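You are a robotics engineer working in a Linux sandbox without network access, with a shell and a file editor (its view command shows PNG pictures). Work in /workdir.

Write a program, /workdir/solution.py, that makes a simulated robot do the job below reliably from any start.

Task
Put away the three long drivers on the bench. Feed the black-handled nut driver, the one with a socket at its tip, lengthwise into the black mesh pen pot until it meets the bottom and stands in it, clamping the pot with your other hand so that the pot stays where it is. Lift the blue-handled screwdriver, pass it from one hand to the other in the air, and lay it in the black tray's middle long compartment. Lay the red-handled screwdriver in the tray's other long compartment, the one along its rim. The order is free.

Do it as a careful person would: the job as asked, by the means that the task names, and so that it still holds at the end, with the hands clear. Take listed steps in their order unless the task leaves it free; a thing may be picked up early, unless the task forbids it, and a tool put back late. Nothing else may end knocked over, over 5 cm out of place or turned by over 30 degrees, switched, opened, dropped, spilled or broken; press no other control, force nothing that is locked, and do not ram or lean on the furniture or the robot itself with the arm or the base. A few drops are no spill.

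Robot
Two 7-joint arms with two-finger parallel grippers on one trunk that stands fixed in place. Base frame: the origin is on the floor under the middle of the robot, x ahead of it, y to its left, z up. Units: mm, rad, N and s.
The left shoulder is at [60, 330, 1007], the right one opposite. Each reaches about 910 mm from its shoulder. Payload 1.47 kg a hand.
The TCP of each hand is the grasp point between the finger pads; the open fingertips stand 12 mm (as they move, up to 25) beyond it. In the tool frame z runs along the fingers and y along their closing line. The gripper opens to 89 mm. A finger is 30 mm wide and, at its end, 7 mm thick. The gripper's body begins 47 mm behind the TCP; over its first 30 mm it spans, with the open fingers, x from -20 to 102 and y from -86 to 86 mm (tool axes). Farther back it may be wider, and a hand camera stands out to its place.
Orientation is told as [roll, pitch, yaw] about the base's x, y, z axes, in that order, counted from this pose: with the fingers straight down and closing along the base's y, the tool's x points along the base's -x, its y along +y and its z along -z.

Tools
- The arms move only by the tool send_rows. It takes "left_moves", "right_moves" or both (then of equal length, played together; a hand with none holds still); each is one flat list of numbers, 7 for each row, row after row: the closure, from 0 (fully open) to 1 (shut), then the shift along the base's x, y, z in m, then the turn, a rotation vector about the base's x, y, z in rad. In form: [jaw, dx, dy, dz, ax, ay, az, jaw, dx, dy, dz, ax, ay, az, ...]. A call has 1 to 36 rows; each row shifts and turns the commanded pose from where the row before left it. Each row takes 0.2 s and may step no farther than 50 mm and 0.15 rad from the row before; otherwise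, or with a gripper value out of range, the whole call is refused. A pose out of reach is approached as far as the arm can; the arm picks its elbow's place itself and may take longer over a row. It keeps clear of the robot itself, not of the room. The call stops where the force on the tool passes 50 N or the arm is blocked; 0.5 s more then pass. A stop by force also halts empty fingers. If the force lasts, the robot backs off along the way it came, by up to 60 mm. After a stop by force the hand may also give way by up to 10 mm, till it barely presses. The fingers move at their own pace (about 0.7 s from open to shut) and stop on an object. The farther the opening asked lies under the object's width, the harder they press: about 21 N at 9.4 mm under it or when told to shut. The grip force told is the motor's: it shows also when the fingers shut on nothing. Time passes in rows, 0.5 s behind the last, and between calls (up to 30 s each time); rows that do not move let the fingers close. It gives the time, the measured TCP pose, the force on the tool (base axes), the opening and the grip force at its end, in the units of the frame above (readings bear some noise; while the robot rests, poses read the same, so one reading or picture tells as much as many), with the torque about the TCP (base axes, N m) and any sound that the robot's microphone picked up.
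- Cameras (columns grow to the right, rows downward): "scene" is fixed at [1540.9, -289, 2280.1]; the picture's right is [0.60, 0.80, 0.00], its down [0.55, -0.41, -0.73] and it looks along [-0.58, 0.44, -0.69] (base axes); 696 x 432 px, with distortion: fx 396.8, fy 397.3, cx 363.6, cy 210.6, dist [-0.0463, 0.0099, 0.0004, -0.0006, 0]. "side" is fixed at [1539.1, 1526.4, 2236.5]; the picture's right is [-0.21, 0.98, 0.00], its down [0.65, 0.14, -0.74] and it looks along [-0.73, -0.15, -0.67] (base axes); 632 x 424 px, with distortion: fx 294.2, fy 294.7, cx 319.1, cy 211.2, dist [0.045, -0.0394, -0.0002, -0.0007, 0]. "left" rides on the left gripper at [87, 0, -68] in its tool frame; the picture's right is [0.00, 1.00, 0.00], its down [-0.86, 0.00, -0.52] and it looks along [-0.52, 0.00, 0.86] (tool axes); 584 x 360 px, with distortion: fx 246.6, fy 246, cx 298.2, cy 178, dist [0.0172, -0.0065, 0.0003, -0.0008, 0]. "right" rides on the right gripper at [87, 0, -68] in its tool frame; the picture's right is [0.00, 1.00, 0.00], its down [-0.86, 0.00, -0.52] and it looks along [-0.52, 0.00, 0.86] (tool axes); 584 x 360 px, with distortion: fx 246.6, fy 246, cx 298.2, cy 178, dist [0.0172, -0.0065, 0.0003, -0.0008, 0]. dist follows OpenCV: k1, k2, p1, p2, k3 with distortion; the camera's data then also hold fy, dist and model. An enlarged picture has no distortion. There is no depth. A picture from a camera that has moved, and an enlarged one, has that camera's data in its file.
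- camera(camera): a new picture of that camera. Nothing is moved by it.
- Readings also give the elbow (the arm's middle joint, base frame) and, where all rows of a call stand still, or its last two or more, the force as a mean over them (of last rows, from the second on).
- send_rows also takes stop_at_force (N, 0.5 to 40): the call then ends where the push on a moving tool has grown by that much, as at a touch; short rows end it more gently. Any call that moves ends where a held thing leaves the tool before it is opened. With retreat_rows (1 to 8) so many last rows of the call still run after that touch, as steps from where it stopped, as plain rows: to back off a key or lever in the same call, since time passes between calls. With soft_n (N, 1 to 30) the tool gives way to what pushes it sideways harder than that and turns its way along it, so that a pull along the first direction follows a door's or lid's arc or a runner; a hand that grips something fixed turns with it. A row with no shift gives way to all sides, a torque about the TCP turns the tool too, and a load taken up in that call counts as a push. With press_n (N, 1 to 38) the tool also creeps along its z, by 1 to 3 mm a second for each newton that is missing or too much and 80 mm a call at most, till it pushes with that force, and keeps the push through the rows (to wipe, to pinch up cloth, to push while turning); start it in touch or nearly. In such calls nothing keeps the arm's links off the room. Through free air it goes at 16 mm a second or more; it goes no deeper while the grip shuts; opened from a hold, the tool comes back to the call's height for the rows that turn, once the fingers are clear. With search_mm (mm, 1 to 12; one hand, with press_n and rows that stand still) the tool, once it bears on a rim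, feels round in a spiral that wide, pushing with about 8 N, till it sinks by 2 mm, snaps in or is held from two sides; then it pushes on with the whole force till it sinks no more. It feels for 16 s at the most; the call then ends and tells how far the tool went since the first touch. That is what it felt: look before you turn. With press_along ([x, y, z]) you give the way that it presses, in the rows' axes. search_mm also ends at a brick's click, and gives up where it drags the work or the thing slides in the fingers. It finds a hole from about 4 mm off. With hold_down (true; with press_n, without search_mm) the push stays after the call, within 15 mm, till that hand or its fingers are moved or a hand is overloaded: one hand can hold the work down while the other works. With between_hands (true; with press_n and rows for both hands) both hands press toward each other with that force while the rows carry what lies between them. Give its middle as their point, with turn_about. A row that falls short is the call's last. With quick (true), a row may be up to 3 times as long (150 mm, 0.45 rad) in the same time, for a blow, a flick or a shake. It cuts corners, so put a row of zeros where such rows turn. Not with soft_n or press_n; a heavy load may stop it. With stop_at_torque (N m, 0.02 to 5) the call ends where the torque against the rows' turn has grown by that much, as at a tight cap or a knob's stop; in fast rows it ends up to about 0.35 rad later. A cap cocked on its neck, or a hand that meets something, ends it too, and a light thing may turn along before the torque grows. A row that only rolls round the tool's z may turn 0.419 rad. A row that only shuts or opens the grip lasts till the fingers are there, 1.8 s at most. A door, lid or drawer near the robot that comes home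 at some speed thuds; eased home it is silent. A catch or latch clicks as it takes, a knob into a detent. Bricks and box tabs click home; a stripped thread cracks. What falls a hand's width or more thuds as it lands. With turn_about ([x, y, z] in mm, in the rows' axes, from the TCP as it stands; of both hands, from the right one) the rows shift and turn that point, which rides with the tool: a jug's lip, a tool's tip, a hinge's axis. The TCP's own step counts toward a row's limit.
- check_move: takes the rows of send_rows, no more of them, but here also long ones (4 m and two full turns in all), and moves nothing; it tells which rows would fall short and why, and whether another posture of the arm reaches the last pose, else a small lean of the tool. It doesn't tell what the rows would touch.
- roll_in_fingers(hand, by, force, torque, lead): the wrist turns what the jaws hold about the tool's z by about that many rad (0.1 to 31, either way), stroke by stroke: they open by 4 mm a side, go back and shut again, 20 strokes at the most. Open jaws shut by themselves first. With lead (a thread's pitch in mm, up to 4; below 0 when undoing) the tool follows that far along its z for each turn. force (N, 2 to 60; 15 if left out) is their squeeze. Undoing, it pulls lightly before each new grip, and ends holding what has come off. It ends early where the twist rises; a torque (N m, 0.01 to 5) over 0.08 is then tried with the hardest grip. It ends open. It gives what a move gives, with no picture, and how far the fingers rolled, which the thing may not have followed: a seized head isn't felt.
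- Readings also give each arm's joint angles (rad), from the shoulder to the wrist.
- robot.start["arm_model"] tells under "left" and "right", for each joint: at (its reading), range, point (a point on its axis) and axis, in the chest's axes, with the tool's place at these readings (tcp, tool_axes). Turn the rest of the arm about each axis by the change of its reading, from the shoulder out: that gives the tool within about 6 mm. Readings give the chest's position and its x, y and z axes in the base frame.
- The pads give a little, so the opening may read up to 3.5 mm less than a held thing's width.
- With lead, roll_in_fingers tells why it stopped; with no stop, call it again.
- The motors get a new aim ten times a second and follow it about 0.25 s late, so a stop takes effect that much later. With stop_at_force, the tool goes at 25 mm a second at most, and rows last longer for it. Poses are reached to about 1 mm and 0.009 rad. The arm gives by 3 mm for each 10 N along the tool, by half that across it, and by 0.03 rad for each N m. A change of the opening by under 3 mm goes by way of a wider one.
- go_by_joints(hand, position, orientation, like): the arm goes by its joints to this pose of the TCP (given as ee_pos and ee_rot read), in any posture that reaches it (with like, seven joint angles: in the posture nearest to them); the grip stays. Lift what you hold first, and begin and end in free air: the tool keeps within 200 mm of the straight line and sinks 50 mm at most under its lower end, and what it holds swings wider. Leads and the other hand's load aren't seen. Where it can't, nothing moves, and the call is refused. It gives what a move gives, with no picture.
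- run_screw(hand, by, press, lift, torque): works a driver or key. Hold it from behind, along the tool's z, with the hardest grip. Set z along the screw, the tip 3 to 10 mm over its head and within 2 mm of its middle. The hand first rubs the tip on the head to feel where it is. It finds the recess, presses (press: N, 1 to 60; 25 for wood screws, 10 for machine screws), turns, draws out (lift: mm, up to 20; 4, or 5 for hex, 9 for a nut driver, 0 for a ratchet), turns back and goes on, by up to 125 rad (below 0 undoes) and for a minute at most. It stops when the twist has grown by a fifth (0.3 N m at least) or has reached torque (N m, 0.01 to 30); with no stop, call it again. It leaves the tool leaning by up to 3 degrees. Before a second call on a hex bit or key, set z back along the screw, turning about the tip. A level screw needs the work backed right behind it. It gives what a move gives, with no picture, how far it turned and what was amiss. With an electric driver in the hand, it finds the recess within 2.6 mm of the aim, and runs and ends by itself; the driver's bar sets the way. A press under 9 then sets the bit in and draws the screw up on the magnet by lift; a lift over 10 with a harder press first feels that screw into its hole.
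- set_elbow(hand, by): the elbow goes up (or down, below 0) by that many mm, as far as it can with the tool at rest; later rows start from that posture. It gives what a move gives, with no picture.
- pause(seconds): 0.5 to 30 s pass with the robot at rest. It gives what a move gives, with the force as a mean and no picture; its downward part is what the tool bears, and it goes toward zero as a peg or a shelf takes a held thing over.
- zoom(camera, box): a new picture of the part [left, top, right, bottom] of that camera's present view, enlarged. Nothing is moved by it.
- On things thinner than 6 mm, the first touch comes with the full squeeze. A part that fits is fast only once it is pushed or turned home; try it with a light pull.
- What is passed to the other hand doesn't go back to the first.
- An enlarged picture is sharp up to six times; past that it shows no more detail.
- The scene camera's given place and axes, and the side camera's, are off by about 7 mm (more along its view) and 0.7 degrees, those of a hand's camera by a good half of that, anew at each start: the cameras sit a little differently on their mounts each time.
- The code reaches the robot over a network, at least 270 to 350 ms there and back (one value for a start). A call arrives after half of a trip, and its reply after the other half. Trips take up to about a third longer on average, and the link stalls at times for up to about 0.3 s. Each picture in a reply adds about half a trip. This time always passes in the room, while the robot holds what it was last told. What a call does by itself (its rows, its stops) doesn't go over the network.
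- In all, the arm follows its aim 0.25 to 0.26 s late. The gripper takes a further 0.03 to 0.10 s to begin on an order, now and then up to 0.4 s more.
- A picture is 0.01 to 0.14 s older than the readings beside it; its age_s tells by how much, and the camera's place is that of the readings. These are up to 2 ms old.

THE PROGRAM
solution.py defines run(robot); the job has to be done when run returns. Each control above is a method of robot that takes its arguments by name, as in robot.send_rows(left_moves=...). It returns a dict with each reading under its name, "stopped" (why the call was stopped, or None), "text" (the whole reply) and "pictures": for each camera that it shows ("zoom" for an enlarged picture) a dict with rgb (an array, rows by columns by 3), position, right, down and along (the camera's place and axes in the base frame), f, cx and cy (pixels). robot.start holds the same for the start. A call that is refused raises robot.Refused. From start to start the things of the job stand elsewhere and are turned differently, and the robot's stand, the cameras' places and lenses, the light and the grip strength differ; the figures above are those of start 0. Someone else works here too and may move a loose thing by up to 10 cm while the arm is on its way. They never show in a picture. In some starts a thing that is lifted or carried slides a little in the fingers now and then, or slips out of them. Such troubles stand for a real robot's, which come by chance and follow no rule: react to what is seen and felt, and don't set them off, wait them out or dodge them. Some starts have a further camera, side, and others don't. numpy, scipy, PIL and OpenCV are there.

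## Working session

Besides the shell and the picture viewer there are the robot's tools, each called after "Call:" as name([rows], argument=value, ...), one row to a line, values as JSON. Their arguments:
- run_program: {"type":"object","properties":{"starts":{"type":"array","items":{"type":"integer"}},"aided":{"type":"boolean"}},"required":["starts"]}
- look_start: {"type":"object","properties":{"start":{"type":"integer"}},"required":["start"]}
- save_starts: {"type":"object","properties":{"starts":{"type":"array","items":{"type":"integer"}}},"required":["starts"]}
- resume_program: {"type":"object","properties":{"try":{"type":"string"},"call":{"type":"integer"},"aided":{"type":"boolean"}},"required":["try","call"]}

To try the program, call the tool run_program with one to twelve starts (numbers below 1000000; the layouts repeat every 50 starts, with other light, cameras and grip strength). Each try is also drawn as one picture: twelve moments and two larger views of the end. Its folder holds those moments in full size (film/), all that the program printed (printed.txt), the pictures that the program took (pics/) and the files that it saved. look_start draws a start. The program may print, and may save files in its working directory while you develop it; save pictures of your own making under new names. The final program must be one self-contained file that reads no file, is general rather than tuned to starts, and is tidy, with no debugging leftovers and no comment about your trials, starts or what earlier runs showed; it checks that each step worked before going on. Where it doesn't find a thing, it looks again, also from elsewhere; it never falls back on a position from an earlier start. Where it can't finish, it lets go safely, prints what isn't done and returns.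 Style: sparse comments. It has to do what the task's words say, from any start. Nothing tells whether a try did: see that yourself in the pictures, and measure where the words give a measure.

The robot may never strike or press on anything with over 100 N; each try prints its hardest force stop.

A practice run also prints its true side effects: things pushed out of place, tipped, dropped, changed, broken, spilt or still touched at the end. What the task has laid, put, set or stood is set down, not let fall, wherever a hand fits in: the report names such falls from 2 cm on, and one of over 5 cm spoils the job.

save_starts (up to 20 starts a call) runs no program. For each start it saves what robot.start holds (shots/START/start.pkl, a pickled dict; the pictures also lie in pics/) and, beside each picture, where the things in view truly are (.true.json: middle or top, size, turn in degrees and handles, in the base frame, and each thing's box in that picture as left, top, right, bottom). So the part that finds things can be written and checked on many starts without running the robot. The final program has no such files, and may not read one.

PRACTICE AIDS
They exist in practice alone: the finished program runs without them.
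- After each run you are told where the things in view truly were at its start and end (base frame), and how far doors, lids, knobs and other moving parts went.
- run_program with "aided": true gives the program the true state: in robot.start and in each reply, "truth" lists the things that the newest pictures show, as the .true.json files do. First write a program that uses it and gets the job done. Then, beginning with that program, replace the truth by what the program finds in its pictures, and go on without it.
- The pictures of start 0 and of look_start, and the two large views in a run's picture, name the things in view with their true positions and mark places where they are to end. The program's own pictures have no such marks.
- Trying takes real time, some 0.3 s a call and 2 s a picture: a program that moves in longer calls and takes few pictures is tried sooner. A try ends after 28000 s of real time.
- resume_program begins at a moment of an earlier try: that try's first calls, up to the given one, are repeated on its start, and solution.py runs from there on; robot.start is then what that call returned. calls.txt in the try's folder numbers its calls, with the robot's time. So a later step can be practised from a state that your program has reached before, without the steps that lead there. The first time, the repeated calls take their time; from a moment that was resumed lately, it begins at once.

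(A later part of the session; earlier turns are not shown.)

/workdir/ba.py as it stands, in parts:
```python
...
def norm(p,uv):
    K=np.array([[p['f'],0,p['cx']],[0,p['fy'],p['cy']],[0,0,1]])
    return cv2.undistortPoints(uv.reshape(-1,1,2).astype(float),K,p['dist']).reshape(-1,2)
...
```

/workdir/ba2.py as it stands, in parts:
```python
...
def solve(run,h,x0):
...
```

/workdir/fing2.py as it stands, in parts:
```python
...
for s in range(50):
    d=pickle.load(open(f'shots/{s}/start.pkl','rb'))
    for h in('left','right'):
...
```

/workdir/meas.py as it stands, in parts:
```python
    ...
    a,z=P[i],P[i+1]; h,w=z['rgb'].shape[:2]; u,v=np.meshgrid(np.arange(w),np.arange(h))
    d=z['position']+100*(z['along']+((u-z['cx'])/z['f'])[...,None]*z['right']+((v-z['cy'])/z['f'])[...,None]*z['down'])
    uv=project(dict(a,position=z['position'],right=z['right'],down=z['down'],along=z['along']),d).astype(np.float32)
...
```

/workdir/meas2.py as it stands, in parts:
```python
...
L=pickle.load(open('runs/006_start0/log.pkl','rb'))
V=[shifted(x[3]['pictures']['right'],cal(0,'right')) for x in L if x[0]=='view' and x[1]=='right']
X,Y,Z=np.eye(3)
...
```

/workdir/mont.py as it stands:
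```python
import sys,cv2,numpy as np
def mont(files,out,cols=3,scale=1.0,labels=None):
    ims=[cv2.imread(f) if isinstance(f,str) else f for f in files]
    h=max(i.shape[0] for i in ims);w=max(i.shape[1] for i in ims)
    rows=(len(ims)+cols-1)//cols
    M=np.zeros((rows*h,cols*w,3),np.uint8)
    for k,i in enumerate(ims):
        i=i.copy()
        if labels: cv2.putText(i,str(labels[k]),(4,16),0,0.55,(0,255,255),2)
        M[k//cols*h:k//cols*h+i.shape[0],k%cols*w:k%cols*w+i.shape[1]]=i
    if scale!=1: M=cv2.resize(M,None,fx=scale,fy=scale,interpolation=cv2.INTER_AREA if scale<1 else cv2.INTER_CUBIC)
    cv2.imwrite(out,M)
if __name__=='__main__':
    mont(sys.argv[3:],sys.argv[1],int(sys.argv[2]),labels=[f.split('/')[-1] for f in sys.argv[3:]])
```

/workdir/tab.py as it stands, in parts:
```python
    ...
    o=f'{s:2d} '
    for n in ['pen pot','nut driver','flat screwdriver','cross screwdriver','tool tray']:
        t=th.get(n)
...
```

View /workdir/v/a.png

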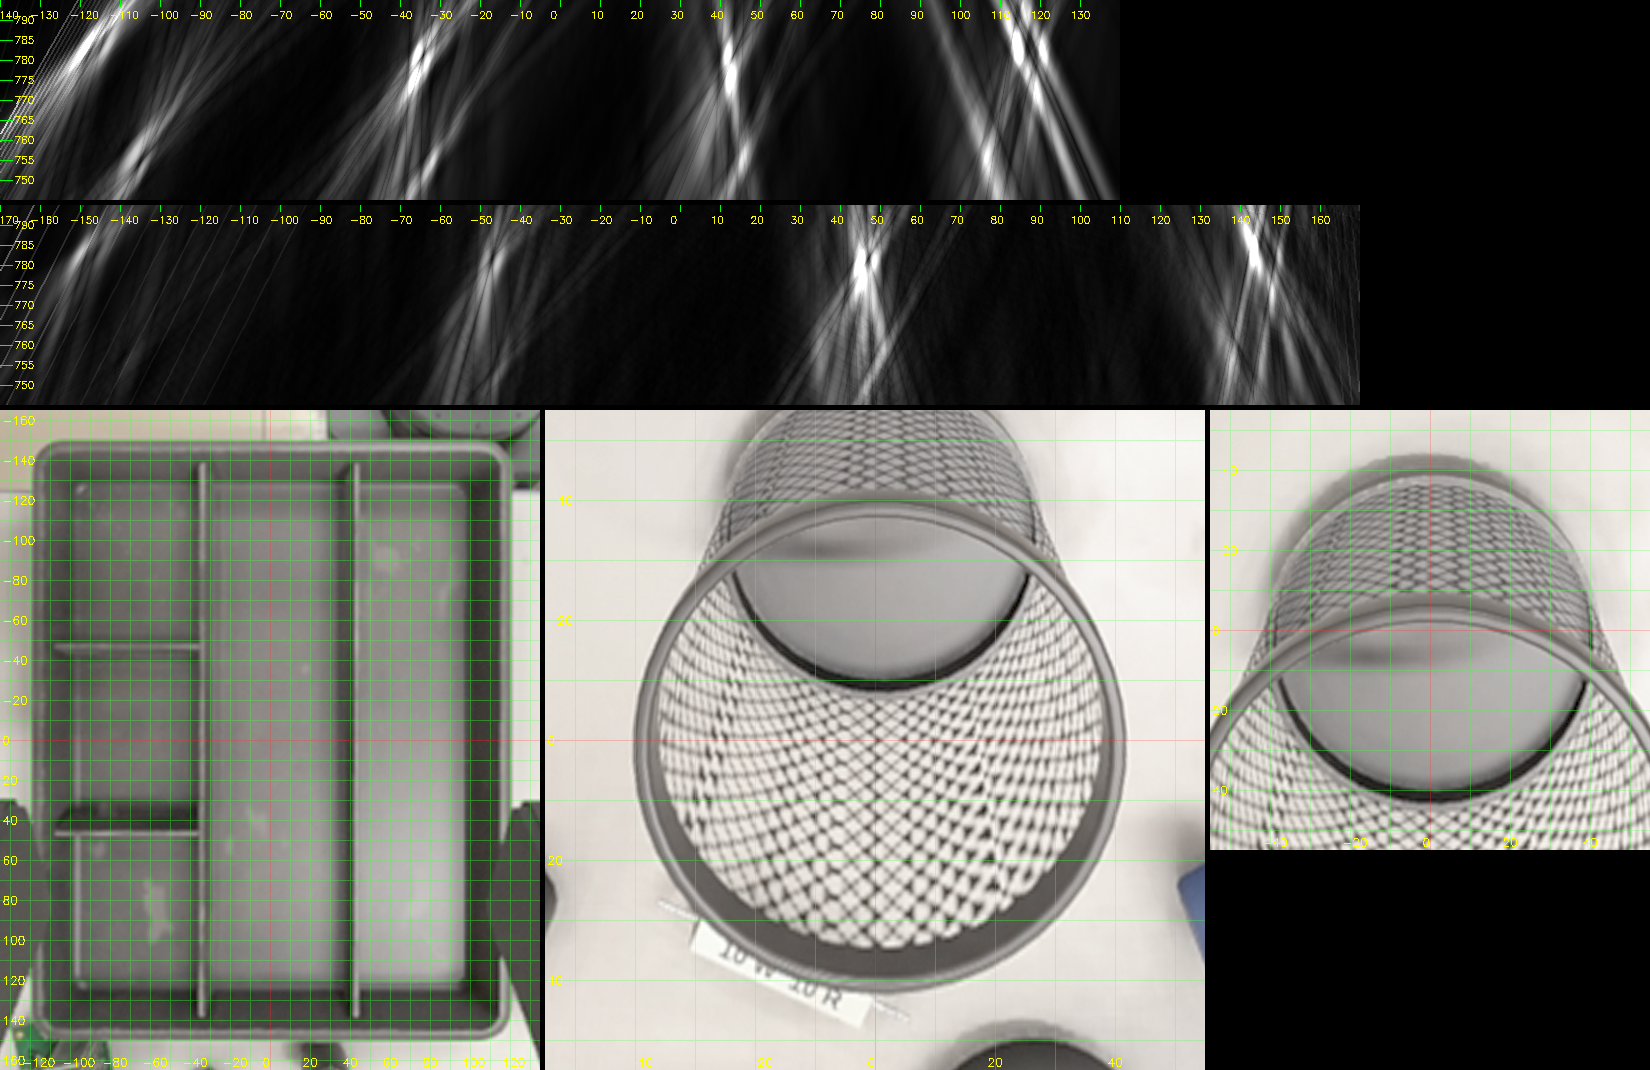

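```bash
cd /workdir; mkdir -p src; cat > src/a_head.py <<'E'
"""Puts the two screwdrivers into the tray and the nut driver into the pen pot. Units: mm, rad, N."""
from itertools import product

import cv2
import numpy as np
from scipy.spatial.transform import Rotation

X, Y, Z = np.eye(3)
HANDS = ("left", "right")
OTHER = {"left": "right", "right": "left"}
SIDE = {"left": 1, "right": -1}
FINGERS_DOWN = np.diag([-1.0, 1.0, -1.0])
FULL_OPEN = 88.9
BENCH_GUESS = 750.0


class Failed(Exception):
    """A step did not work; it may be tried again."""


def unit(v):
    return v / np.maximum(np.linalg.norm(v, axis=-1, keepdims=True), 1e-9)


def across(v, axis):
    """The direction of v's part at right angles to axis."""
    return unit(v - np.sum(v * axis, -1, keepdims=True) * axis)


def turn(axis, degrees):
    return Rotation.from_rotvec(np.radians(degrees) * axis).as_matrix()


def heading(angle):
    return np.stack([np.cos(angle), np.sin(angle), np.zeros_like(angle)], -1)


def ramp(value, low, high):
    return np.clip((value - low) / (high - low), 0, 1)


def mean_where(values, where, empty=0.0):
    count = where.sum(-1)
    return np.where(count > 0, (values * where).sum(-1) / np.maximum(count, 1), empty)


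def fingertip(width):
    """How far the fingertips stand beyond the TCP at this opening."""
    return np.sqrt(55.0 ** 2 - (width / 2 - 8.5) ** 2) - 29.8


class Pose:
    def __init__(self, p, R):
        self.p, self.R = np.asarray(p, float), np.asarray(R, float)

    def apply(self, points):
        return points @ self.R.T + self.p

    def local(self, points):
        return (points - self.p) @ self.R

    def shifted(self, by):
        return Pose(self.p + by, self.R)

    def back(self, by):
        return self.shifted(-by * self.R[:, 2])

    def turned(self, R, about):
        return Pose(about + R @ (self.p - about), R @ self.R)
E
cat > src/b_vision.py <<'E'


# ---------------------------------------------------------------- pictures

SHADE, RED, BLUE = range(3)


def sample(image, uv):
    """Bilinear look-up at an array of pixel positions."""
    flat = np.clip(uv.reshape(-1, 2), -9, 9999).astype(np.float32)
    padded = np.zeros((len(flat) // 2048 + 1, 2048, 2), np.float32)
    padded.reshape(-1, 2)[:len(flat)] = flat
    out = cv2.remap(image, padded, None, cv2.INTER_LINEAR, borderMode=cv2.BORDER_REPLICATE)
    return out.reshape(-1, *image.shape[2:])[:len(flat)].reshape(uv.shape[:-1] + image.shape[2:])


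def find_edges(image, channel, uv, normal, reach):
    """Offset and strength of the best fall in brightness of a channel along each normal."""
    steps = np.arange(-reach - 1.5, reach + 1.51, 0.5)
    rows = np.arange(len(uv))
    beside = normal[:, ::-1] * [0.8, -0.8]
    line = uv[:, None] + normal[:, None] * steps[:, None]
    profile = sum(sample(image, line + k * beside[:, None]) for k in (-1, 0, 1))[rows, :, channel] / 3
    fall = profile[:, :-4] - profile[:, 4:]
    steps = steps[2:-2]
    score = fall * (0.3 + ramp(profile[:, :-4], 0.3, 0.6)) * (1 - 0.5 * (steps / (reach + 1)) ** 2)
    best = score[:, 1:-1].argmax(1) + 1
    a, b, c = (fall[rows, best + k] for k in (-1, 0, 1))
    return steps[best] + 0.5 * np.clip(0.5 * (a - c) / np.minimum(a - 2 * b + c, -1e-6), -1, 1), b


def robust_step(jacobian, error, weight, scale, prior, prior_error):
    """One Gauss-Newton step with Cauchy weights."""
    step = np.zeros(jacobian.shape[1])
    for _ in range(4):
        w = weight / (1 + ((error + jacobian @ step) / scale) ** 2)
        H = jacobian.T @ (jacobian * w[:, None]) + prior.T @ prior
        step = -np.linalg.solve(H, jacobian.T @ (w * error) + prior.T @ prior_error)
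    return step


class HandCamera:
    """Finds how a hand camera really sits on its mount, from the outline of the open fingers."""
    ALONG = unit(np.array([-0.5173, 0.0, 0.8558]))
    MOUNT = Pose([86.6, 0.0, -67.5], np.c_[Y, np.cross(ALONG, Y), ALONG])
    # Finger edges in the tool frame (y from the pad's face): ends, outward direction, points.
    EDGES = (((15.37, 2.5, 10.43), (15.37, 5.5, 10.43), Z, 3),
             ((12.0, 0.29, 11.49), (-12.0, 0.29, 11.49), -Y, 12),
             ((-14.41, -0.06, 9.0), (-14.41, -0.06, -14.0), -Y, 14),
             ((15.89, 6.87, 10.5), (15.89, 6.87, 1.0), Y, 8),
             ((8.08, 13.67, -6.0), (8.08, 13.76, -22.0), Y, 14))

    def __init__(self, picture):
        self.K = np.array([[picture["f"], 0, picture["cx"]],
                           [0, picture.get("fy", picture["f"]), picture["cy"]], [0, 0, 1]])
        self.maps = cv2.initUndistortRectifyMap(self.K, np.array(picture.get("dist", np.zeros(5)), float), None,
                                                self.K, picture["rgb"].shape[1::-1], cv2.CV_32FC1)
        self.offset, self.brightest = np.zeros(6), None
        rows = [np.r_[(p + Y * FULL_OPEN / 2) * flip, unit(np.subtract(b, a)) * flip, out * flip]
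                for flip in ([1, 1, 1], [1, -1, 1]) for a, b, out, n in self.EDGES for p in np.linspace(a, b, n)]
        self.points, self.tangents, self.outwards = np.split(np.array(rows), 3, axis=1)

    def straighten(self, picture):
        return cv2.remap(picture["rgb"], *self.maps, cv2.INTER_CUBIC,
                         borderMode=cv2.BORDER_REPLICATE).astype(np.float32)

    @staticmethod
    def corrected(pose, offset):
        return Pose(pose.apply(offset[:3]), pose.R @ Rotation.from_rotvec(offset[3:] / 1000).as_matrix())

    def project(self, offset, points):
        h = self.corrected(self.MOUNT, offset).local(points) @ self.K.T
        return h[:, :2] / h[:, 2:]

    def outline(self, offset):
        uv = self.project(offset, self.points)
        normal = unit(self.project(offset, self.points + self.tangents) - uv)[:, ::-1] * [1, -1]
        out = self.project(offset, self.points + self.outwards) - uv
        return uv, normal * np.sign(np.sum(out * normal, 1))[:, None]

    def calibrate(self, picture):
        grey = self.straighten(picture).mean(2)
        first = self.brightest is None
        self.brightest = grey if first else np.maximum(self.brightest, grey)
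        shade = 1 - self.brightest / np.percentile(self.brightest, 85)
        normal = self.outline(np.zeros(6))[1]
        grid = np.array(list(product(np.arange(-9, 9.1, 1.5), np.arange(-9, 9.1, 1.5), np.arange(-15, 15.1, 2.5))))
        h = (self.MOUNT.local(self.points) - grid[:, None]) @ self.K.T
        uv, soft = h[..., :2] / h[..., 2:], cv2.GaussianBlur(shade, (0, 0), 1.5)
        inside = sample(soft, uv - 3 * normal)
        score = np.clip(inside - sample(soft, uv + 3 * normal), -0.3, 0.3) + np.minimum(inside - 0.65, 0)
        offset = np.r_[grid[score.sum(1).argmax()], 0, 0, 0]
        prior = np.diag([1 / 4, 1 / 4, 1 / 7, 1 / 6, 1 / 6, 1 / 6])
        for reach in (5, 3, 2, 2):
            uv, normal = self.outline(offset)
            found, strength = find_edges(np.dstack([shade] * 3), SHADE, uv, normal, reach)
            jacobian = np.array([np.sum((self.project(offset + d, self.points) - uv) * normal, 1)
                                 for d in np.eye(6) * 0.1]).T / 0.1
            weight = ramp(strength, 0.08, 0.28) * (uv[:, 1] < len(shade) - 5) / 0.3 ** 2
            offset = offset + robust_step(jacobian, -found, weight, 0.25 * reach, prior, prior @ offset)
        self.offset = offset


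def finger_boxes(width):
    """Corners of boxes that cover the fingers and their links, in the tool frame."""
    tip, half = fingertip(width), width / 2
    spans = (((-16, 16), (half, half + 7.5), (tip - 42, tip)),
             ((-10, 10), (half, half + 14), (tip - 42, tip - 10)),
             ((-15, 15), (half + 2, half + 20), (tip - 58, tip - 38)),
             ((-9, 9), (half + 10, half + 50), (tip - 70, tip - 46)))
    return [np.array(list(product(*span))) * [1, side, 1] for span in spans for side in (1, -1)]


class View:
    """A hand camera's picture with its corrected place, colour maps and the fingers masked out."""

    def __init__(self, picture, camera, grippers):
        axes = Rotation.from_matrix(np.c_[picture["right"], picture["down"], picture["along"]]).as_matrix()
        self.pose = camera.corrected(Pose(picture["position"], axes), camera.offset)
        self.eye, self.K = self.pose.p, camera.K
        self.rgb = cv2.GaussianBlur(camera.straighten(picture), (0, 0), 0.5)
        grey = self.rgb.mean(2)
        white = np.median(self.rgb[grey >= np.percentile(grey, 75)], axis=0)
        r, g, b = np.moveaxis(self.rgb / white, 2, 0)
        self.edges = np.dstack([1 - np.minimum(np.minimum(r, g), b), 1.3 * (r - np.maximum(g, b)), 1.6 * (b - r)])
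        self.colours = np.dstack([ramp(np.maximum(np.maximum(r, g), b), 0.62, 0.45),
                                  ramp((r - np.maximum(g, b)) / (r + 0.08), 0.2, 0.4),
                                  ramp((b - np.maximum(r, 0.85 * g)) / (b + 0.08), 0.13, 0.3)])
        hidden = np.ones(grey.shape, np.uint8)
        hidden[3:-3, 3:-3] = 0
        for pose, width in grippers:
            for box in finger_boxes(width):
                corners = pose.apply(box)
                if self.pose.local(corners)[:, 2].min() > 10:
                    cv2.fillConvexPoly(hidden, cv2.convexHull(self.project(corners).round().astype(np.int32)), 1)
        self.clear = 1 - cv2.dilate(hidden, np.ones((5, 5), np.uint8)).astype(np.float32)

    def project(self, points):
        h = (points - self.eye) @ (self.pose.R @ self.K.T)
        return np.where(h[..., 2:] > 5, h[..., :2] / np.maximum(h[..., 2:], 5), -99.0)

    def sees(self, uv):
        return sample(self.clear, uv) > 0.9

    def colours_at(self, points):
        uv = self.project(points)
        return sample(self.colours, uv), self.sees(uv)

    def dark_spots(self, height, step, reach=750):
        """Grid points at this height that look dark."""
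        span = np.arange(-reach, reach, step)
        grid = np.stack(np.meshgrid(span + self.eye[0], span + self.eye[1], [height]), -1).reshape(-1, 3)
        grid = grid[(grid[:, 0] > 180) & (np.linalg.norm(grid - self.eye, axis=1) < 2.3 * (self.eye[2] - height))]
        colours, seen = self.colours_at(grid)
        return grid[seen & (colours[:, SHADE] > 0.3)]


# ---------------------------------------------------------------- things

class Thing:
    """A shape that is fitted to pictures. Its methods take a batch of states, one per row."""

    def support(self, states, view, margin):
        """How well a picture bears the states out, from 0 to 1."""
        points, _, outward, channel, valid = self.outline(states, view.eye)
        inner, outer = view.project(points - margin * outward), view.project(points + margin * outward)
        seen = valid & view.sees(inner) & view.sees(outer)
        fall = (sample(view.edges, inner) - sample(view.edges, outer))[:, np.arange(len(channel)), channel]
        return mean_where(ramp(fall, 0.03, 0.25), seen) * ramp(seen.sum(1) / valid.sum(1), 0.1, self.SEEN)

    def measure(self, state, view, reach):
        points, tangent, outward, channel, valid = (a[0] if a.ndim > 1 else a
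                                                    for a in self.outline(state[None], view.eye))
        uv = view.project(points)
        normal = unit(view.project(points + tangent) - uv)[:, ::-1] * [1, -1]
        normal *= np.sign(np.sum((view.project(points + outward) - uv) * normal, 1))[:, None]
        found, strength = find_edges(view.edges, channel, uv, normal, reach)
        seen = valid & view.sees(uv) & view.sees(uv + normal * found[:, None])
        return uv, normal, found, ramp(strength, 0.03, 0.15) * seen, seen

    def refine(self, state, views, prior, around=None, start=5.0):
        """Moves a state onto the edges seen; prior @ (state - around) is kept small."""
        around = state if around is None else around
        for mm in (start, start * 0.7, start * 0.5, 2.0, 1.5, 1.5):
            parts = []
            for view in views:
                reach = max(2.0, round(mm * view.K[0, 0] / np.linalg.norm(state[:3] - view.eye)))
                uv, normal, found, weight, _ = self.measure(state, view, reach)
                moved = view.project(self.outline(state + np.diag(self.NUDGE), view.eye)[0])
                jacobian = (np.sum((moved - uv) * normal, 2) / np.array(self.NUDGE)[:, None]).T
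                weight = weight * (np.abs(moved - uv).max((0, 2)) < 3)
                parts.append((jacobian, -found, weight, np.full(len(uv), 0.35 * reach)))
            jacobian, error, weight, scale = (np.concatenate(p) for p in zip(*parts))
            state = self.tidy(state + robust_step(jacobian, error, weight, scale, prior, prior @ (state - around)))
        return state

    def quality(self, state, view):
        """The share of the visible outline that lies on an edge, if the colours agree too."""
        limit = 0.9 + 0.7 * view.K[0, 0] / np.linalg.norm(state[:3] - view.eye)
        _, _, found, weight, seen = self.measure(state, view, round(2 * limit))
        share = mean_where(ramp(weight, 0.1, 0.6) * (np.abs(found) < limit), seen)
        valid = self.outline(state[None], view.eye)[4]
        return float(share * ramp(seen.sum() / valid.sum(), 0.1, self.SEEN) * self.likeness(state[None], view)[0])

    def best_fit(self, guesses, view, prior, margin, keep=5, around=None):
        """Refines the most promising of many guesses; returns the best state and its quality."""
        likeness = self.likeness(guesses, view)
        order = np.argsort(-likeness)[:12000]
        order = order[likeness[order] > 0.3]
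        if not len(order):
            return None, 0.0
        guesses, score = guesses[order], likeness[order] * self.support(guesses[order], view, margin)
        fits = []
        while len(fits) < keep and score.max() > 0.1:
            guess = guesses[score.argmax()]
            score[np.linalg.norm((guesses - guess) / self.NUDGE, axis=1) < self.APART] = 0
            state = self.refine(guess, [view], prior, around, margin + 2)
            fits.append((state, self.quality(state, view) * self.proof(state, view)))
        return max(fits, key=lambda fit: fit[1], default=(None, 0.0))

    def tidy(self, state):
        return state

    def proof(self, state, view):
        return 1.0


class Driver(Thing):
    """State: the middle of the handle and the direction to the tip. s runs from the handle's end."""
    MIDDLE, HANDLE, RADIUS, AXIS_HEIGHT = 52.0, 104.0, 16.4, 15.5
    PROFILE = np.array([(0, 2.0), (1, 6.5), (3, 10.5), (6, 13.7), (10, 15.7), (15, 16.3), (45, 16.4), (55, 16.0),
                        (62, 15.3), (70, 13.9), (80, 12.4), (86, 12.2), (95, 13.0), (99, 12.3), (102, 10.0),
                        (104, 5.0)])
    STATIONS = np.r_[0.6, 2, 4, 7, 10, 13, np.arange(18, 78, 5), 83, 87, 91, 95, 99, 101.5, 103]
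    BANDS = (14.5, 80.0)
    NUDGE, APART, SEEN = (0.1, 0.1, 0.1, 0.002, 0.002, 0.002), 150, 0.45

    def __init__(self, name, colour, length):
        self.name, self.colour, self.length = name, colour, length

    def radius(self, s):
        return np.interp(s, *self.PROFILE.T)

    def point(self, state, s):
        return state[:3] + np.multiply.outer(np.subtract(s, self.MIDDLE), state[3:])

    def spheres(self, state):
        s = np.r_[np.linspace(15, 93, 8), np.linspace(110, self.length - 5, 12)]
        return np.c_[self.point(state, s), np.where(s < self.HANDLE, self.radius(s), 6.0)]

    def tidy(self, state):
        return np.r_[state[:3], unit(state[3:])]

    def frame(self, states, eye):
        middle, axis = states[:, None, :3], unit(states[:, None, 3:])
        front = across(eye - middle, axis)
        return middle - self.MIDDLE * axis, axis, front, np.cross(axis, front)

    def outline(self, states, eye):
        end, axis, front, side = self.frame(states, eye)
        s, sign = np.tile(self.STATIONS, 2)[:, None], np.repeat([1, -1], len(self.STATIONS))[:, None]
        r, slope = self.radius(s), self.radius(s + 0.5) - self.radius(s - 0.5)
        along, off = (np.sum((eye - end) * v, -1, keepdims=True) for v in (axis, front))
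        cos = (r - slope * (s - along)) / np.maximum(off, 1)
        valid = np.abs(cos[..., 0]) < 0.9
        cos = np.clip(cos, -0.9, 0.9)
        radial = cos * front + sign * np.sqrt(1 - cos ** 2) * side
        points, outward = end + s * axis + r * radial, unit(radial - slope * axis)
        tangent = np.cross(outward, unit(eye - points))
        painted = (s[:, 0] < self.BANDS[0]) | (s[:, 0] > self.BANDS[1])
        parts = [(points, tangent, outward, np.where(painted, self.colour, SHADE), valid)]
        if self.colour != SHADE:
            angle = np.radians(np.arange(-50, 51, 20))[:, None]
            radial = np.cos(angle) * front + np.sin(angle) * side
            for s, way in zip(self.BANDS, (1, -1)):
                points = end + s * axis + self.radius(s) * radial
                parts.append((points, np.cross(axis, radial), way * axis + 0 * radial, np.full(6, self.colour),
                              np.sum(unit(eye - points) * radial, -1) > 0.15))
        return [np.concatenate(p, axis=min(p[0].ndim - 1, 1)) for p in zip(*parts)]

    def likeness(self, states, view):
        end, axis, front, side = self.frame(states, view.eye)

        def patch(stations, lean, channel):
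            s, lean = (a.reshape(-1, 1) for a in np.meshgrid(stations, lean))
            colours, seen = view.colours_at(end + s * axis + self.radius(s) *
                                            (lean * side + np.sqrt(1 - lean ** 2) * front))
            return mean_where(colours[..., channel], seen, np.nan)

        grip = ramp(np.nan_to_num(patch([24, 38, 52, 68], [-0.65, 0.65], SHADE)), 0.3, 0.8)
        if self.colour == SHADE:
            ends = [patch(s, [-0.5, 0.5], SHADE) for s in ([7], [86, 96])]
        else:
            ends = [patch(s, [-0.65, 0.65], self.colour) for s in ([5, 10], [86, 96])]
        unseen = np.isnan(ends)
        ends = np.where(unseen, 0.9, ramp(np.nan_to_num(ends), 0.15, 0.6))
        return grip * ends.min(0) * ~unseen.all(0)

    def proof(self, state, view):
        """Whether a shaft sticks out of the handle, so far as that can be seen."""
        end, axis, _, side = (v[0] for v in self.frame(state[None], view.eye))
        s = np.linspace(self.HANDLE + 8, self.length - 30, 16)[:, None]
        uv = view.project(end + s * axis + np.linspace(-9, 9, 25)[:, None, None] * side)
        seen = view.sees(uv).all(0)
        if seen.sum() < 3:
            return 0.8
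        profile = np.median(sample(view.edges, uv[:, seen])[..., SHADE], axis=1)
        bend = np.ptp(profile - np.linspace(profile[0], profile[-1], len(profile)))
        return 0.5 + 0.5 * ramp(bend, 0.03, 0.12)

    def find(self, view, height, near=None):
        spots = view.dark_spots(height, 4)
        if near is not None:
            spots = spots[np.linalg.norm(spots[:, :2] - near[:2], axis=1) < 140]
        ways = heading(np.radians(np.arange(0, 360, 6.0)))
        ahead, behind = (view.colours_at(spots[:, None] + d * ways) for d in (39, -43))
        good = ((ahead[0][..., self.colour] > 0.3) & ahead[1]) | ((behind[0][..., self.colour] > 0.3) & behind[1])
        if self.colour == SHADE:
            flanks = [view.colours_at(spots[:, None] + d * np.cross(Z, ways))[0][..., SHADE] for d in (30, -30)]
            good &= np.minimum(*flanks) < 0.5
        spot, way = np.nonzero(good)
        prior = np.diag([0.02, 0.02, 0.5, 1, 1, 40])
        return self.best_fit(np.c_[spots[spot], ways[way]], view, prior, 3.5, keep=8)


class Pot(Thing):
    """State: the middle of its foot."""
    name = "pen pot"
    RADIUS, INNER, HEIGHT, FLOOR = 40.3, 37.0, 98.0, 2.0
    NUDGE, APART, SEEN = (0.1, 0.1, 0.1), 150, 0.6

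    def outline(self, states, eye):
        foot = states[:, None]
        front = across(eye - foot, Z)
        off = np.sum((eye - foot) * front, -1, keepdims=True)
        edge = np.arccos(np.clip(self.RADIUS / off, 0, 1))
        rim, base, wall = np.linspace(0, 1, 30)[:, None], np.linspace(-1, 1, 14)[:, None], np.ones((8, 1))
        angle = np.concatenate([edge + rim * 2 * (np.pi - edge), base * edge, wall * edge, -wall * edge], 1)
        height = np.r_[[self.HEIGHT - 1.5] * 30, [1.0] * 14, np.tile(np.linspace(12, 86, 8), 2)][:, None]
        radius = np.r_[[self.RADIUS] * 44, [self.RADIUS - 1] * 16][:, None]
        radial = np.cos(angle) * front + np.sin(angle) * np.cross(Z, front)
        tangent = np.cross(Z, radial)
        tangent[:, 44:] = Z
        valid = (np.arange(60) < 30) | (off[..., 0] > 1.3 * self.RADIUS)
        return foot + radius * radial + height * Z, tangent, radial, np.full(60, SHADE), valid

    def likeness(self, states, view):
        ring = heading(np.radians(np.arange(0, 360, 20.0)))
        score = 1.0
        for points, low, high in ((22 * ring + self.FLOOR * Z, 0.25, 0.45), (38 * ring + 95 * Z, 0.3, 0.5)):
            uv = view.project(states[:, None] + points)
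            score = score * ramp(mean_where(sample(view.edges, uv)[..., SHADE], view.sees(uv)), low, high)
            score = score * ramp(sample(view.colours, uv)[..., 1:].max(-1).mean(-1), 0.5, 0.2)
        return score

    def find(self, view, height, near=None):
        span = np.arange(-140, 141, 2.5)
        spots = (view.dark_spots(height, 3) if near is None else
                 np.stack(np.meshgrid(span + near[0], span + near[1], [height]), -1).reshape(-1, 3))
        return self.best_fit(spots, view, np.diag([0.02, 0.02, 1.0]), 2.5)


class Tray(Thing):
    """State: the middle of its foot and its turn. The long compartments lie on its +y side."""
    name = "tray"
    HALF, FOOT, RIM, FLOOR = np.array([150.0, 120.0]), np.array([140.0, 110.0]), 33.0, 4.0
    MIDDLE_LANE, RIM_LANE = 4.5, 78.0
    # Boxes as middle and half size: floor, outer walls, long dividers, short dividers.
    BOXES = np.array([(0, 0, 2, 140, 110, 2), (145, 0, 17.5, 5, 120, 17.5), (-145, 0, 17.5, 5, 120, 17.5),
                      (0, 116, 17.5, 150, 4, 17.5), (0, -116, 17.5, 150, 4, 17.5), (0, 43, 15, 140, 1.5, 15),
                      (0, -34, 15, 140, 1.5, 15), (47, -75, 15, 1.5, 40, 15), (-47, -75, 15, 1.5, 40, 15)])
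    NUDGE, APART, SEEN = (0.1, 0.1, 0.1, 0.001), 250, 0.45

    def pose(self, state):
        return Pose(state[:3], turn(Z, np.degrees(state[3])))

    def place(self, states, points):
        along = heading(states[:, 3])[:, None]
        return points[:, :1] * along + points[:, 1:2] * np.cross(Z, along) + points[:, 2:] * Z

    def outline(self, states, eye):
        rows = [(sign * normal, t * tangent, tangent) for normal, tangent, half in ((X, Y, 102), (Y, X, 132))
                for sign in (1, -1) for t in np.linspace(-half, half, half // 5)]
        normal, shift, tangent = (np.array(a) for a in zip(*rows))
        points = states[:, None, :3] + self.place(states, normal * np.r_[self.HALF, 0] + shift + self.RIM * Z)
        outward = self.place(states, normal)
        sight = eye - points
        valid = np.sum(sight * outward, -1) < 0.3 * sight[..., 2]
        return points, self.place(states, tangent), outward, np.full(len(rows), SHADE), valid

    def likeness(self, states, view):
        grid = np.array(list(product(np.linspace(-130, 130, 5), np.linspace(-100, 100, 5), [self.RIM])))
        uv = view.project(states[:, None, :3] + self.place(states, grid))
        seen = view.sees(uv)
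        dark = ramp(sample(view.edges, uv)[..., SHADE], 0.3, 0.5)
        return ramp(mean_where(dark, seen), 0.6, 0.85) * (seen.sum(1) >= 6)

    def dividers(self, state, view):
        """How plainly the dividers show where this state has them."""
        total = 0.0
        for x, y, _, half_x, half_y, _ in self.BOXES[5:]:
            along, off = (X, Y) if half_x > half_y else (Y, X)
            line = [x, y, 30] + np.linspace(-0.8, 0.8, 20)[:, None] * max(half_x, half_y) * along
            uv = view.project(self.pose(state).apply(line + np.linspace(-3, 3, 7)[:, None, None] * off))
            seen = view.sees(uv).all(0)
            if seen.sum() > 4:
                total += np.ptp(np.median(sample(view.edges, uv[:, seen])[..., SHADE], axis=1))
        return total

    def find(self, view, height, near=None):
        spots = view.dark_spots(height + self.RIM, 10) - self.RIM * Z
        turns = np.radians(np.arange(-90, 90, 5.0))
        if near is not None:
            span = np.arange(-120, 121, 10.0)
            spots = np.stack(np.meshgrid(span + near[0], span + near[1], [height]), -1).reshape(-1, 3)
            turns = near[3] + np.radians(np.arange(-30, 31, 5.0))
        guesses = np.c_[np.repeat(spots, len(turns), 0), np.tile(turns, len(spots))]
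        state, quality = self.best_fit(guesses, view, np.diag([0.02, 0.02, 0.5, 1]), 9, keep=3)
        if state is not None and near is None:
            state = max((state, state + [0, 0, 0, np.pi]), key=lambda s: self.dividers(s, view))
        return state, quality


NUT = Driver("nut driver", SHADE, 229.0)
FLAT = Driver("blue screwdriver", BLUE, 213.0)
CROSS = Driver("red screwdriver", RED, 203.0)
DRIVERS = (FLAT, CROSS, NUT)
POT, TRAY = Pot(), Tray()
E
cat > dev.py <<'E'
import glob,json,pickle,time,sys
src=''.join(open(f).read() for f in sorted(glob.glob('/workdir/src/[a-y]_*.py')))
exec(compile(src,'sol','exec'),globals())
np.set_printoptions(precision=2,suppress=True,linewidth=170)
from mont import mont
def tool(st,h): return Pose(st[h+'_ee_pos'],Rotation.from_euler('xyz',st[h+'_ee_rot']).as_matrix()@FINGERS_DOWN)
def grippers(st): return [(tool(st,h),st[h+'_width']) for h in HANDS]
NAMES={'nut driver':NUT,'flat screwdriver':FLAT,'cross screwdriver':CROSS,'pen pot':POT,'tool tray':TRAY}
def truth_of(lst):
    T={}
    for t in lst:
        th=NAMES.get(t['name'])
        if th is None: continue
        if 'top' in t:
            if t['size'][1]>60 and TRAY not in T: T[TRAY]=np.array([t['top'][0],t['top'][1]-4,750,np.radians(t['yaw'])])
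            continue
        c=np.array(t['centre'],float); a=heading(np.radians(float(t['yaw'])))
        if th is POT: T[th]=c-49*Z
        elif th is TRAY: T[th]=np.r_[c[:2],750,np.radians(t['yaw'])]
        else: T[th]=np.r_[c+a*(52-t['size'][0]/2),a]
    return T
def truth(s):
    return truth_of([t for f in glob.glob(f'/workdir/shots/{s}/pics/*.true.json') for t in json.load(open(f))['things']])
def draw(view,fits,k=1):
    im=cv2.resize(np.clip(view.rgb,0,255).astype(np.uint8)[...,::-1],None,fx=k,fy=k,interpolation=cv2.INTER_CUBIC)
    cs,_=cv2.findContours((view.clear<.5).astype(np.uint8),cv2.RETR_LIST,cv2.CHAIN_APPROX_SIMPLE)
    cv2.drawContours(im,[(c*k).astype(np.int32) for c in cs],-1,(255,0,255),1)
    for th,st in fits:
        if st is None: continue
        uv,n,f,w,seen=th.measure(st,view,3)
        for p,ff,ww,s in zip(uv,f,w,seen):
            if s: cv2.circle(im,tuple(((p+.5)*k).astype(int)),1,(0,255,0) if ww>.3 and abs(ff)<1.5 else (0,0,255),-1)
        if isinstance(th,Driver):
            p=view.project(th.point(st,np.linspace(104,th.length,12)))
            for q in p: cv2.circle(im,tuple(((np.clip(q,-99,2000)+.5)*k).astype(int)),1,(0,200,255),-1)
    return im
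E
cat > t_find.py <<'E'
from dev import *
rows={};bad=[];t0=time.time()
for s in range(int(sys.argv[1]),int(sys.argv[2])):
    st=pickle.load(open(f'shots/{s}/start.pkl','rb')); T=truth(s)
    for h in HANDS:
        p=st['pictures'][h]; cam=HandCamera(p); cam.calibrate(p); v=View(p,cam,grippers(st))
        for th in (NUT,FLAT,CROSS,POT,TRAY):
            x,q=th.find(v,750+(15.5 if isinstance(th,Driver) else 0))
            e=(x-T[th]) if x is not None else None
            ok=e is not None and np.linalg.norm(e[:2])<15 and np.abs(e[3:]).max(initial=0)<.2
            if ok and isinstance(th,Driver): e=np.r_[e[:3]@T[th][3:],e[:3]@np.cross(Z,T[th][3:]),e[2],np.degrees(np.cross(T[th][3:],x[3:])[2]),np.degrees(x[5])]
            rows.setdefault((th.name,h),[]).append((ok,q,e))
            if (not ok and q>.3) or (q<.55 and h==('right' if th is TRAY else 'left')):
                print(s,h,th.name,'ok' if ok else 'WRONG',round(q,2),x,T[th][:2]); bad.append((draw(v,[(th,x)]),f'{s} {h} {th.name} {q:.2f}'))
for k,r in rows.items():
    E=np.array([e for ok,q,e in r if ok and q>.5]); Q=np.array([q for ok,q,e in r if ok])
    if len(E): print(k,len(E),'/',len(r),'mean',E.mean(0),'sd',E.std(0),'q',np.percentile(Q,[0,10,50]),'wrongq',round(max([q for ok,q,e in r if not ok],default=0),2))
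print(time.time()-t0)
if bad: mont([b[0] for b in bad[:12]],'v/a.png',3,labels=[b[1] for b in bad])
E
python3 t_find.py 0 12
```

```text
0 right nut driver WRONG 0.59 [633.66 384.7  765.76   0.23   0.97   0.  ] [636.27 395.41]
1 right blue screwdriver WRONG 0.32 [784.62 -98.12 765.73  -0.04   1.    -0.  ] [347.66 359.86]
2 left tray WRONG 0.8 [283.51 420.96 750.    -1.57] [ 550. -320.]
2 right nut driver WRONG 0.72 [ 898.16 -113.4   765.62   -0.02    1.     -0.  ] [564.09 261.49]
2 right red screwdriver WRONG 0.42 [886.4  260.85 765.78   0.98   0.19  -0.  ] [480.  50.]
3 left nut driver WRONG 0.61 [ 601.57 -439.78  765.08    1.     -0.02    0.  ] [580.  157.5]
3 left blue screwdriver WRONG 0.58 [915.34 329.97 765.51   0.08  -1.     0.  ] [392.4  477.32]
3 right blue screwdriver WRONG 0.32 [823.84 -49.03 765.47  -0.77  -0.63  -0.  ] [392.4  477.32]
6 right blue screwdriver WRONG 0.37 [915.14 296.74 765.5    0.03  -1.     0.  ] [453.37 357.59]
6 right tray WRONG 0.8 [ 524.21 -377.69  742.38   -0.  ] [ 500. -370.]
8 left blue screwdriver WRONG 0.43 [926.53 412.9  764.82  -0.02   1.    -0.  ] [476.56 559.8 ]
8 left tray WRONG 0.45 [ 528.08 -270.4   750.01    1.54] [ 500. -270.]
8 right nut driver WRONG 0.6 [ 403.9  -384.92  765.3     1.     -0.07   -0.  ] [580.  207.5]
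8 right blue screwdriver WRONG 0.44 [916.42 392.2  765.54   0.02  -1.    -0.  ] [476.56 559.8 ]
9 left tray WRONG 0.52 [ 525.32 -293.25  750.03    1.55] [ 500. -270.]
9 right blue screwdriver WRONG 0.66 [915.04 382.08 765.59   0.1    0.99   0.01] [504.16 484.55]
10 left nut driver WRONG 0.54 [ 584.71 -437.81  765.36    1.     -0.05    0.01] [565.01 350.13]
10 right nut driver WRONG 0.7 [345.25 243.49 766.07   0.09   1.     0.01] [565.01 350.13]
11 left nut driver WRONG 0.54 [ 544.11 -437.65  765.28    1.     -0.04    0.01] [530.  157.5]
11 left blue screwdriver WRONG 0.53 [854.9  328.25 765.61   0.25  -0.97  -0.  ] [336.92 287.03]
11 right nut driver WRONG 0.71 [ 623.29 -423.73  765.68   -0.95   -0.3    -0.  ] [530.  157.5]
11 right blue screwdriver WRONG 0.43 [862.95 327.57 765.64   0.08  -1.    -0.  ] [336.92 287.03]
('nut driver', 'left') 9 / 12 mean [-0.25 -0.11  1.44  0.31 -0.24] sd [0.75 2.41 0.18 1.01 0.45] q [0.75 0.79 0.94] wrongq 0.61
('blue screwdriver', 'left') 9 / 12 mean [ 1.11  0.23  0.3   0.05 -1.01] sd [0.89 0.91 0.43 0.73 0.5 ] q [0.74 0.81 0.89] wrongq 0.58
('red screwdriver', 'left') 12 / 12 mean [-1.68  0.12 -0.36  0.08 -0.55] sd [0.91 0.99 0.58 0.95 0.93] q [0.79 0.84 0.92] wrongq 0
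('pen pot', 'left') 12 / 12 mean [-1.08  0.64  0.41] sd [1.23 0.72 0.15] q [0.79 0.97 0.99] wrongq 0
('tray', 'left') 8 / 12 mean [-2.34  0.72 -1.05 -0.01] sd [2.89 2.39 1.56 0.01] q [0.67 0.73 0.8 ] wrongq 0.8
('nut driver', 'right') 7 / 12 mean [-2.23  0.57  0.86  0.34 -0.13] sd [2.63 1.64 0.19 1.07 0.25] q [0.62 0.66 0.98] wrongq 0.72
('blue screwdriver', 'right') 4 / 12 mean [ 1.95 -0.22  0.6  -0.29 -0.62] sd [1.99 1.26 0.18 1.98 0.84] q [0.79 0.8  0.82] wrongq 0.66
('red screwdriver', 'right') 10 / 12 mean [-1.33 -0.43 -0.31 -0.64 -0.38] sd [1.83 0.56 0.89 0.84 0.45] q [0.79 0.82 0.86] wrongq 0.42
('pen pot', 'right') 12 / 12 mean [-0.7  -0.98  0.53] sd [0.57 0.61 0.23] q [0.86 0.98 1.  ] wrongq 0
('tray', 'right') 11 / 12 mean [ 4.29 -5.81 -7.32 -0.  ] sd [2.83 0.97 1.8  0.  ] q [0.68 0.71 0.92] wrongq 0.8
58.76278305053711sol:405: RuntimeWarning: divide by zero encountered in divide
```

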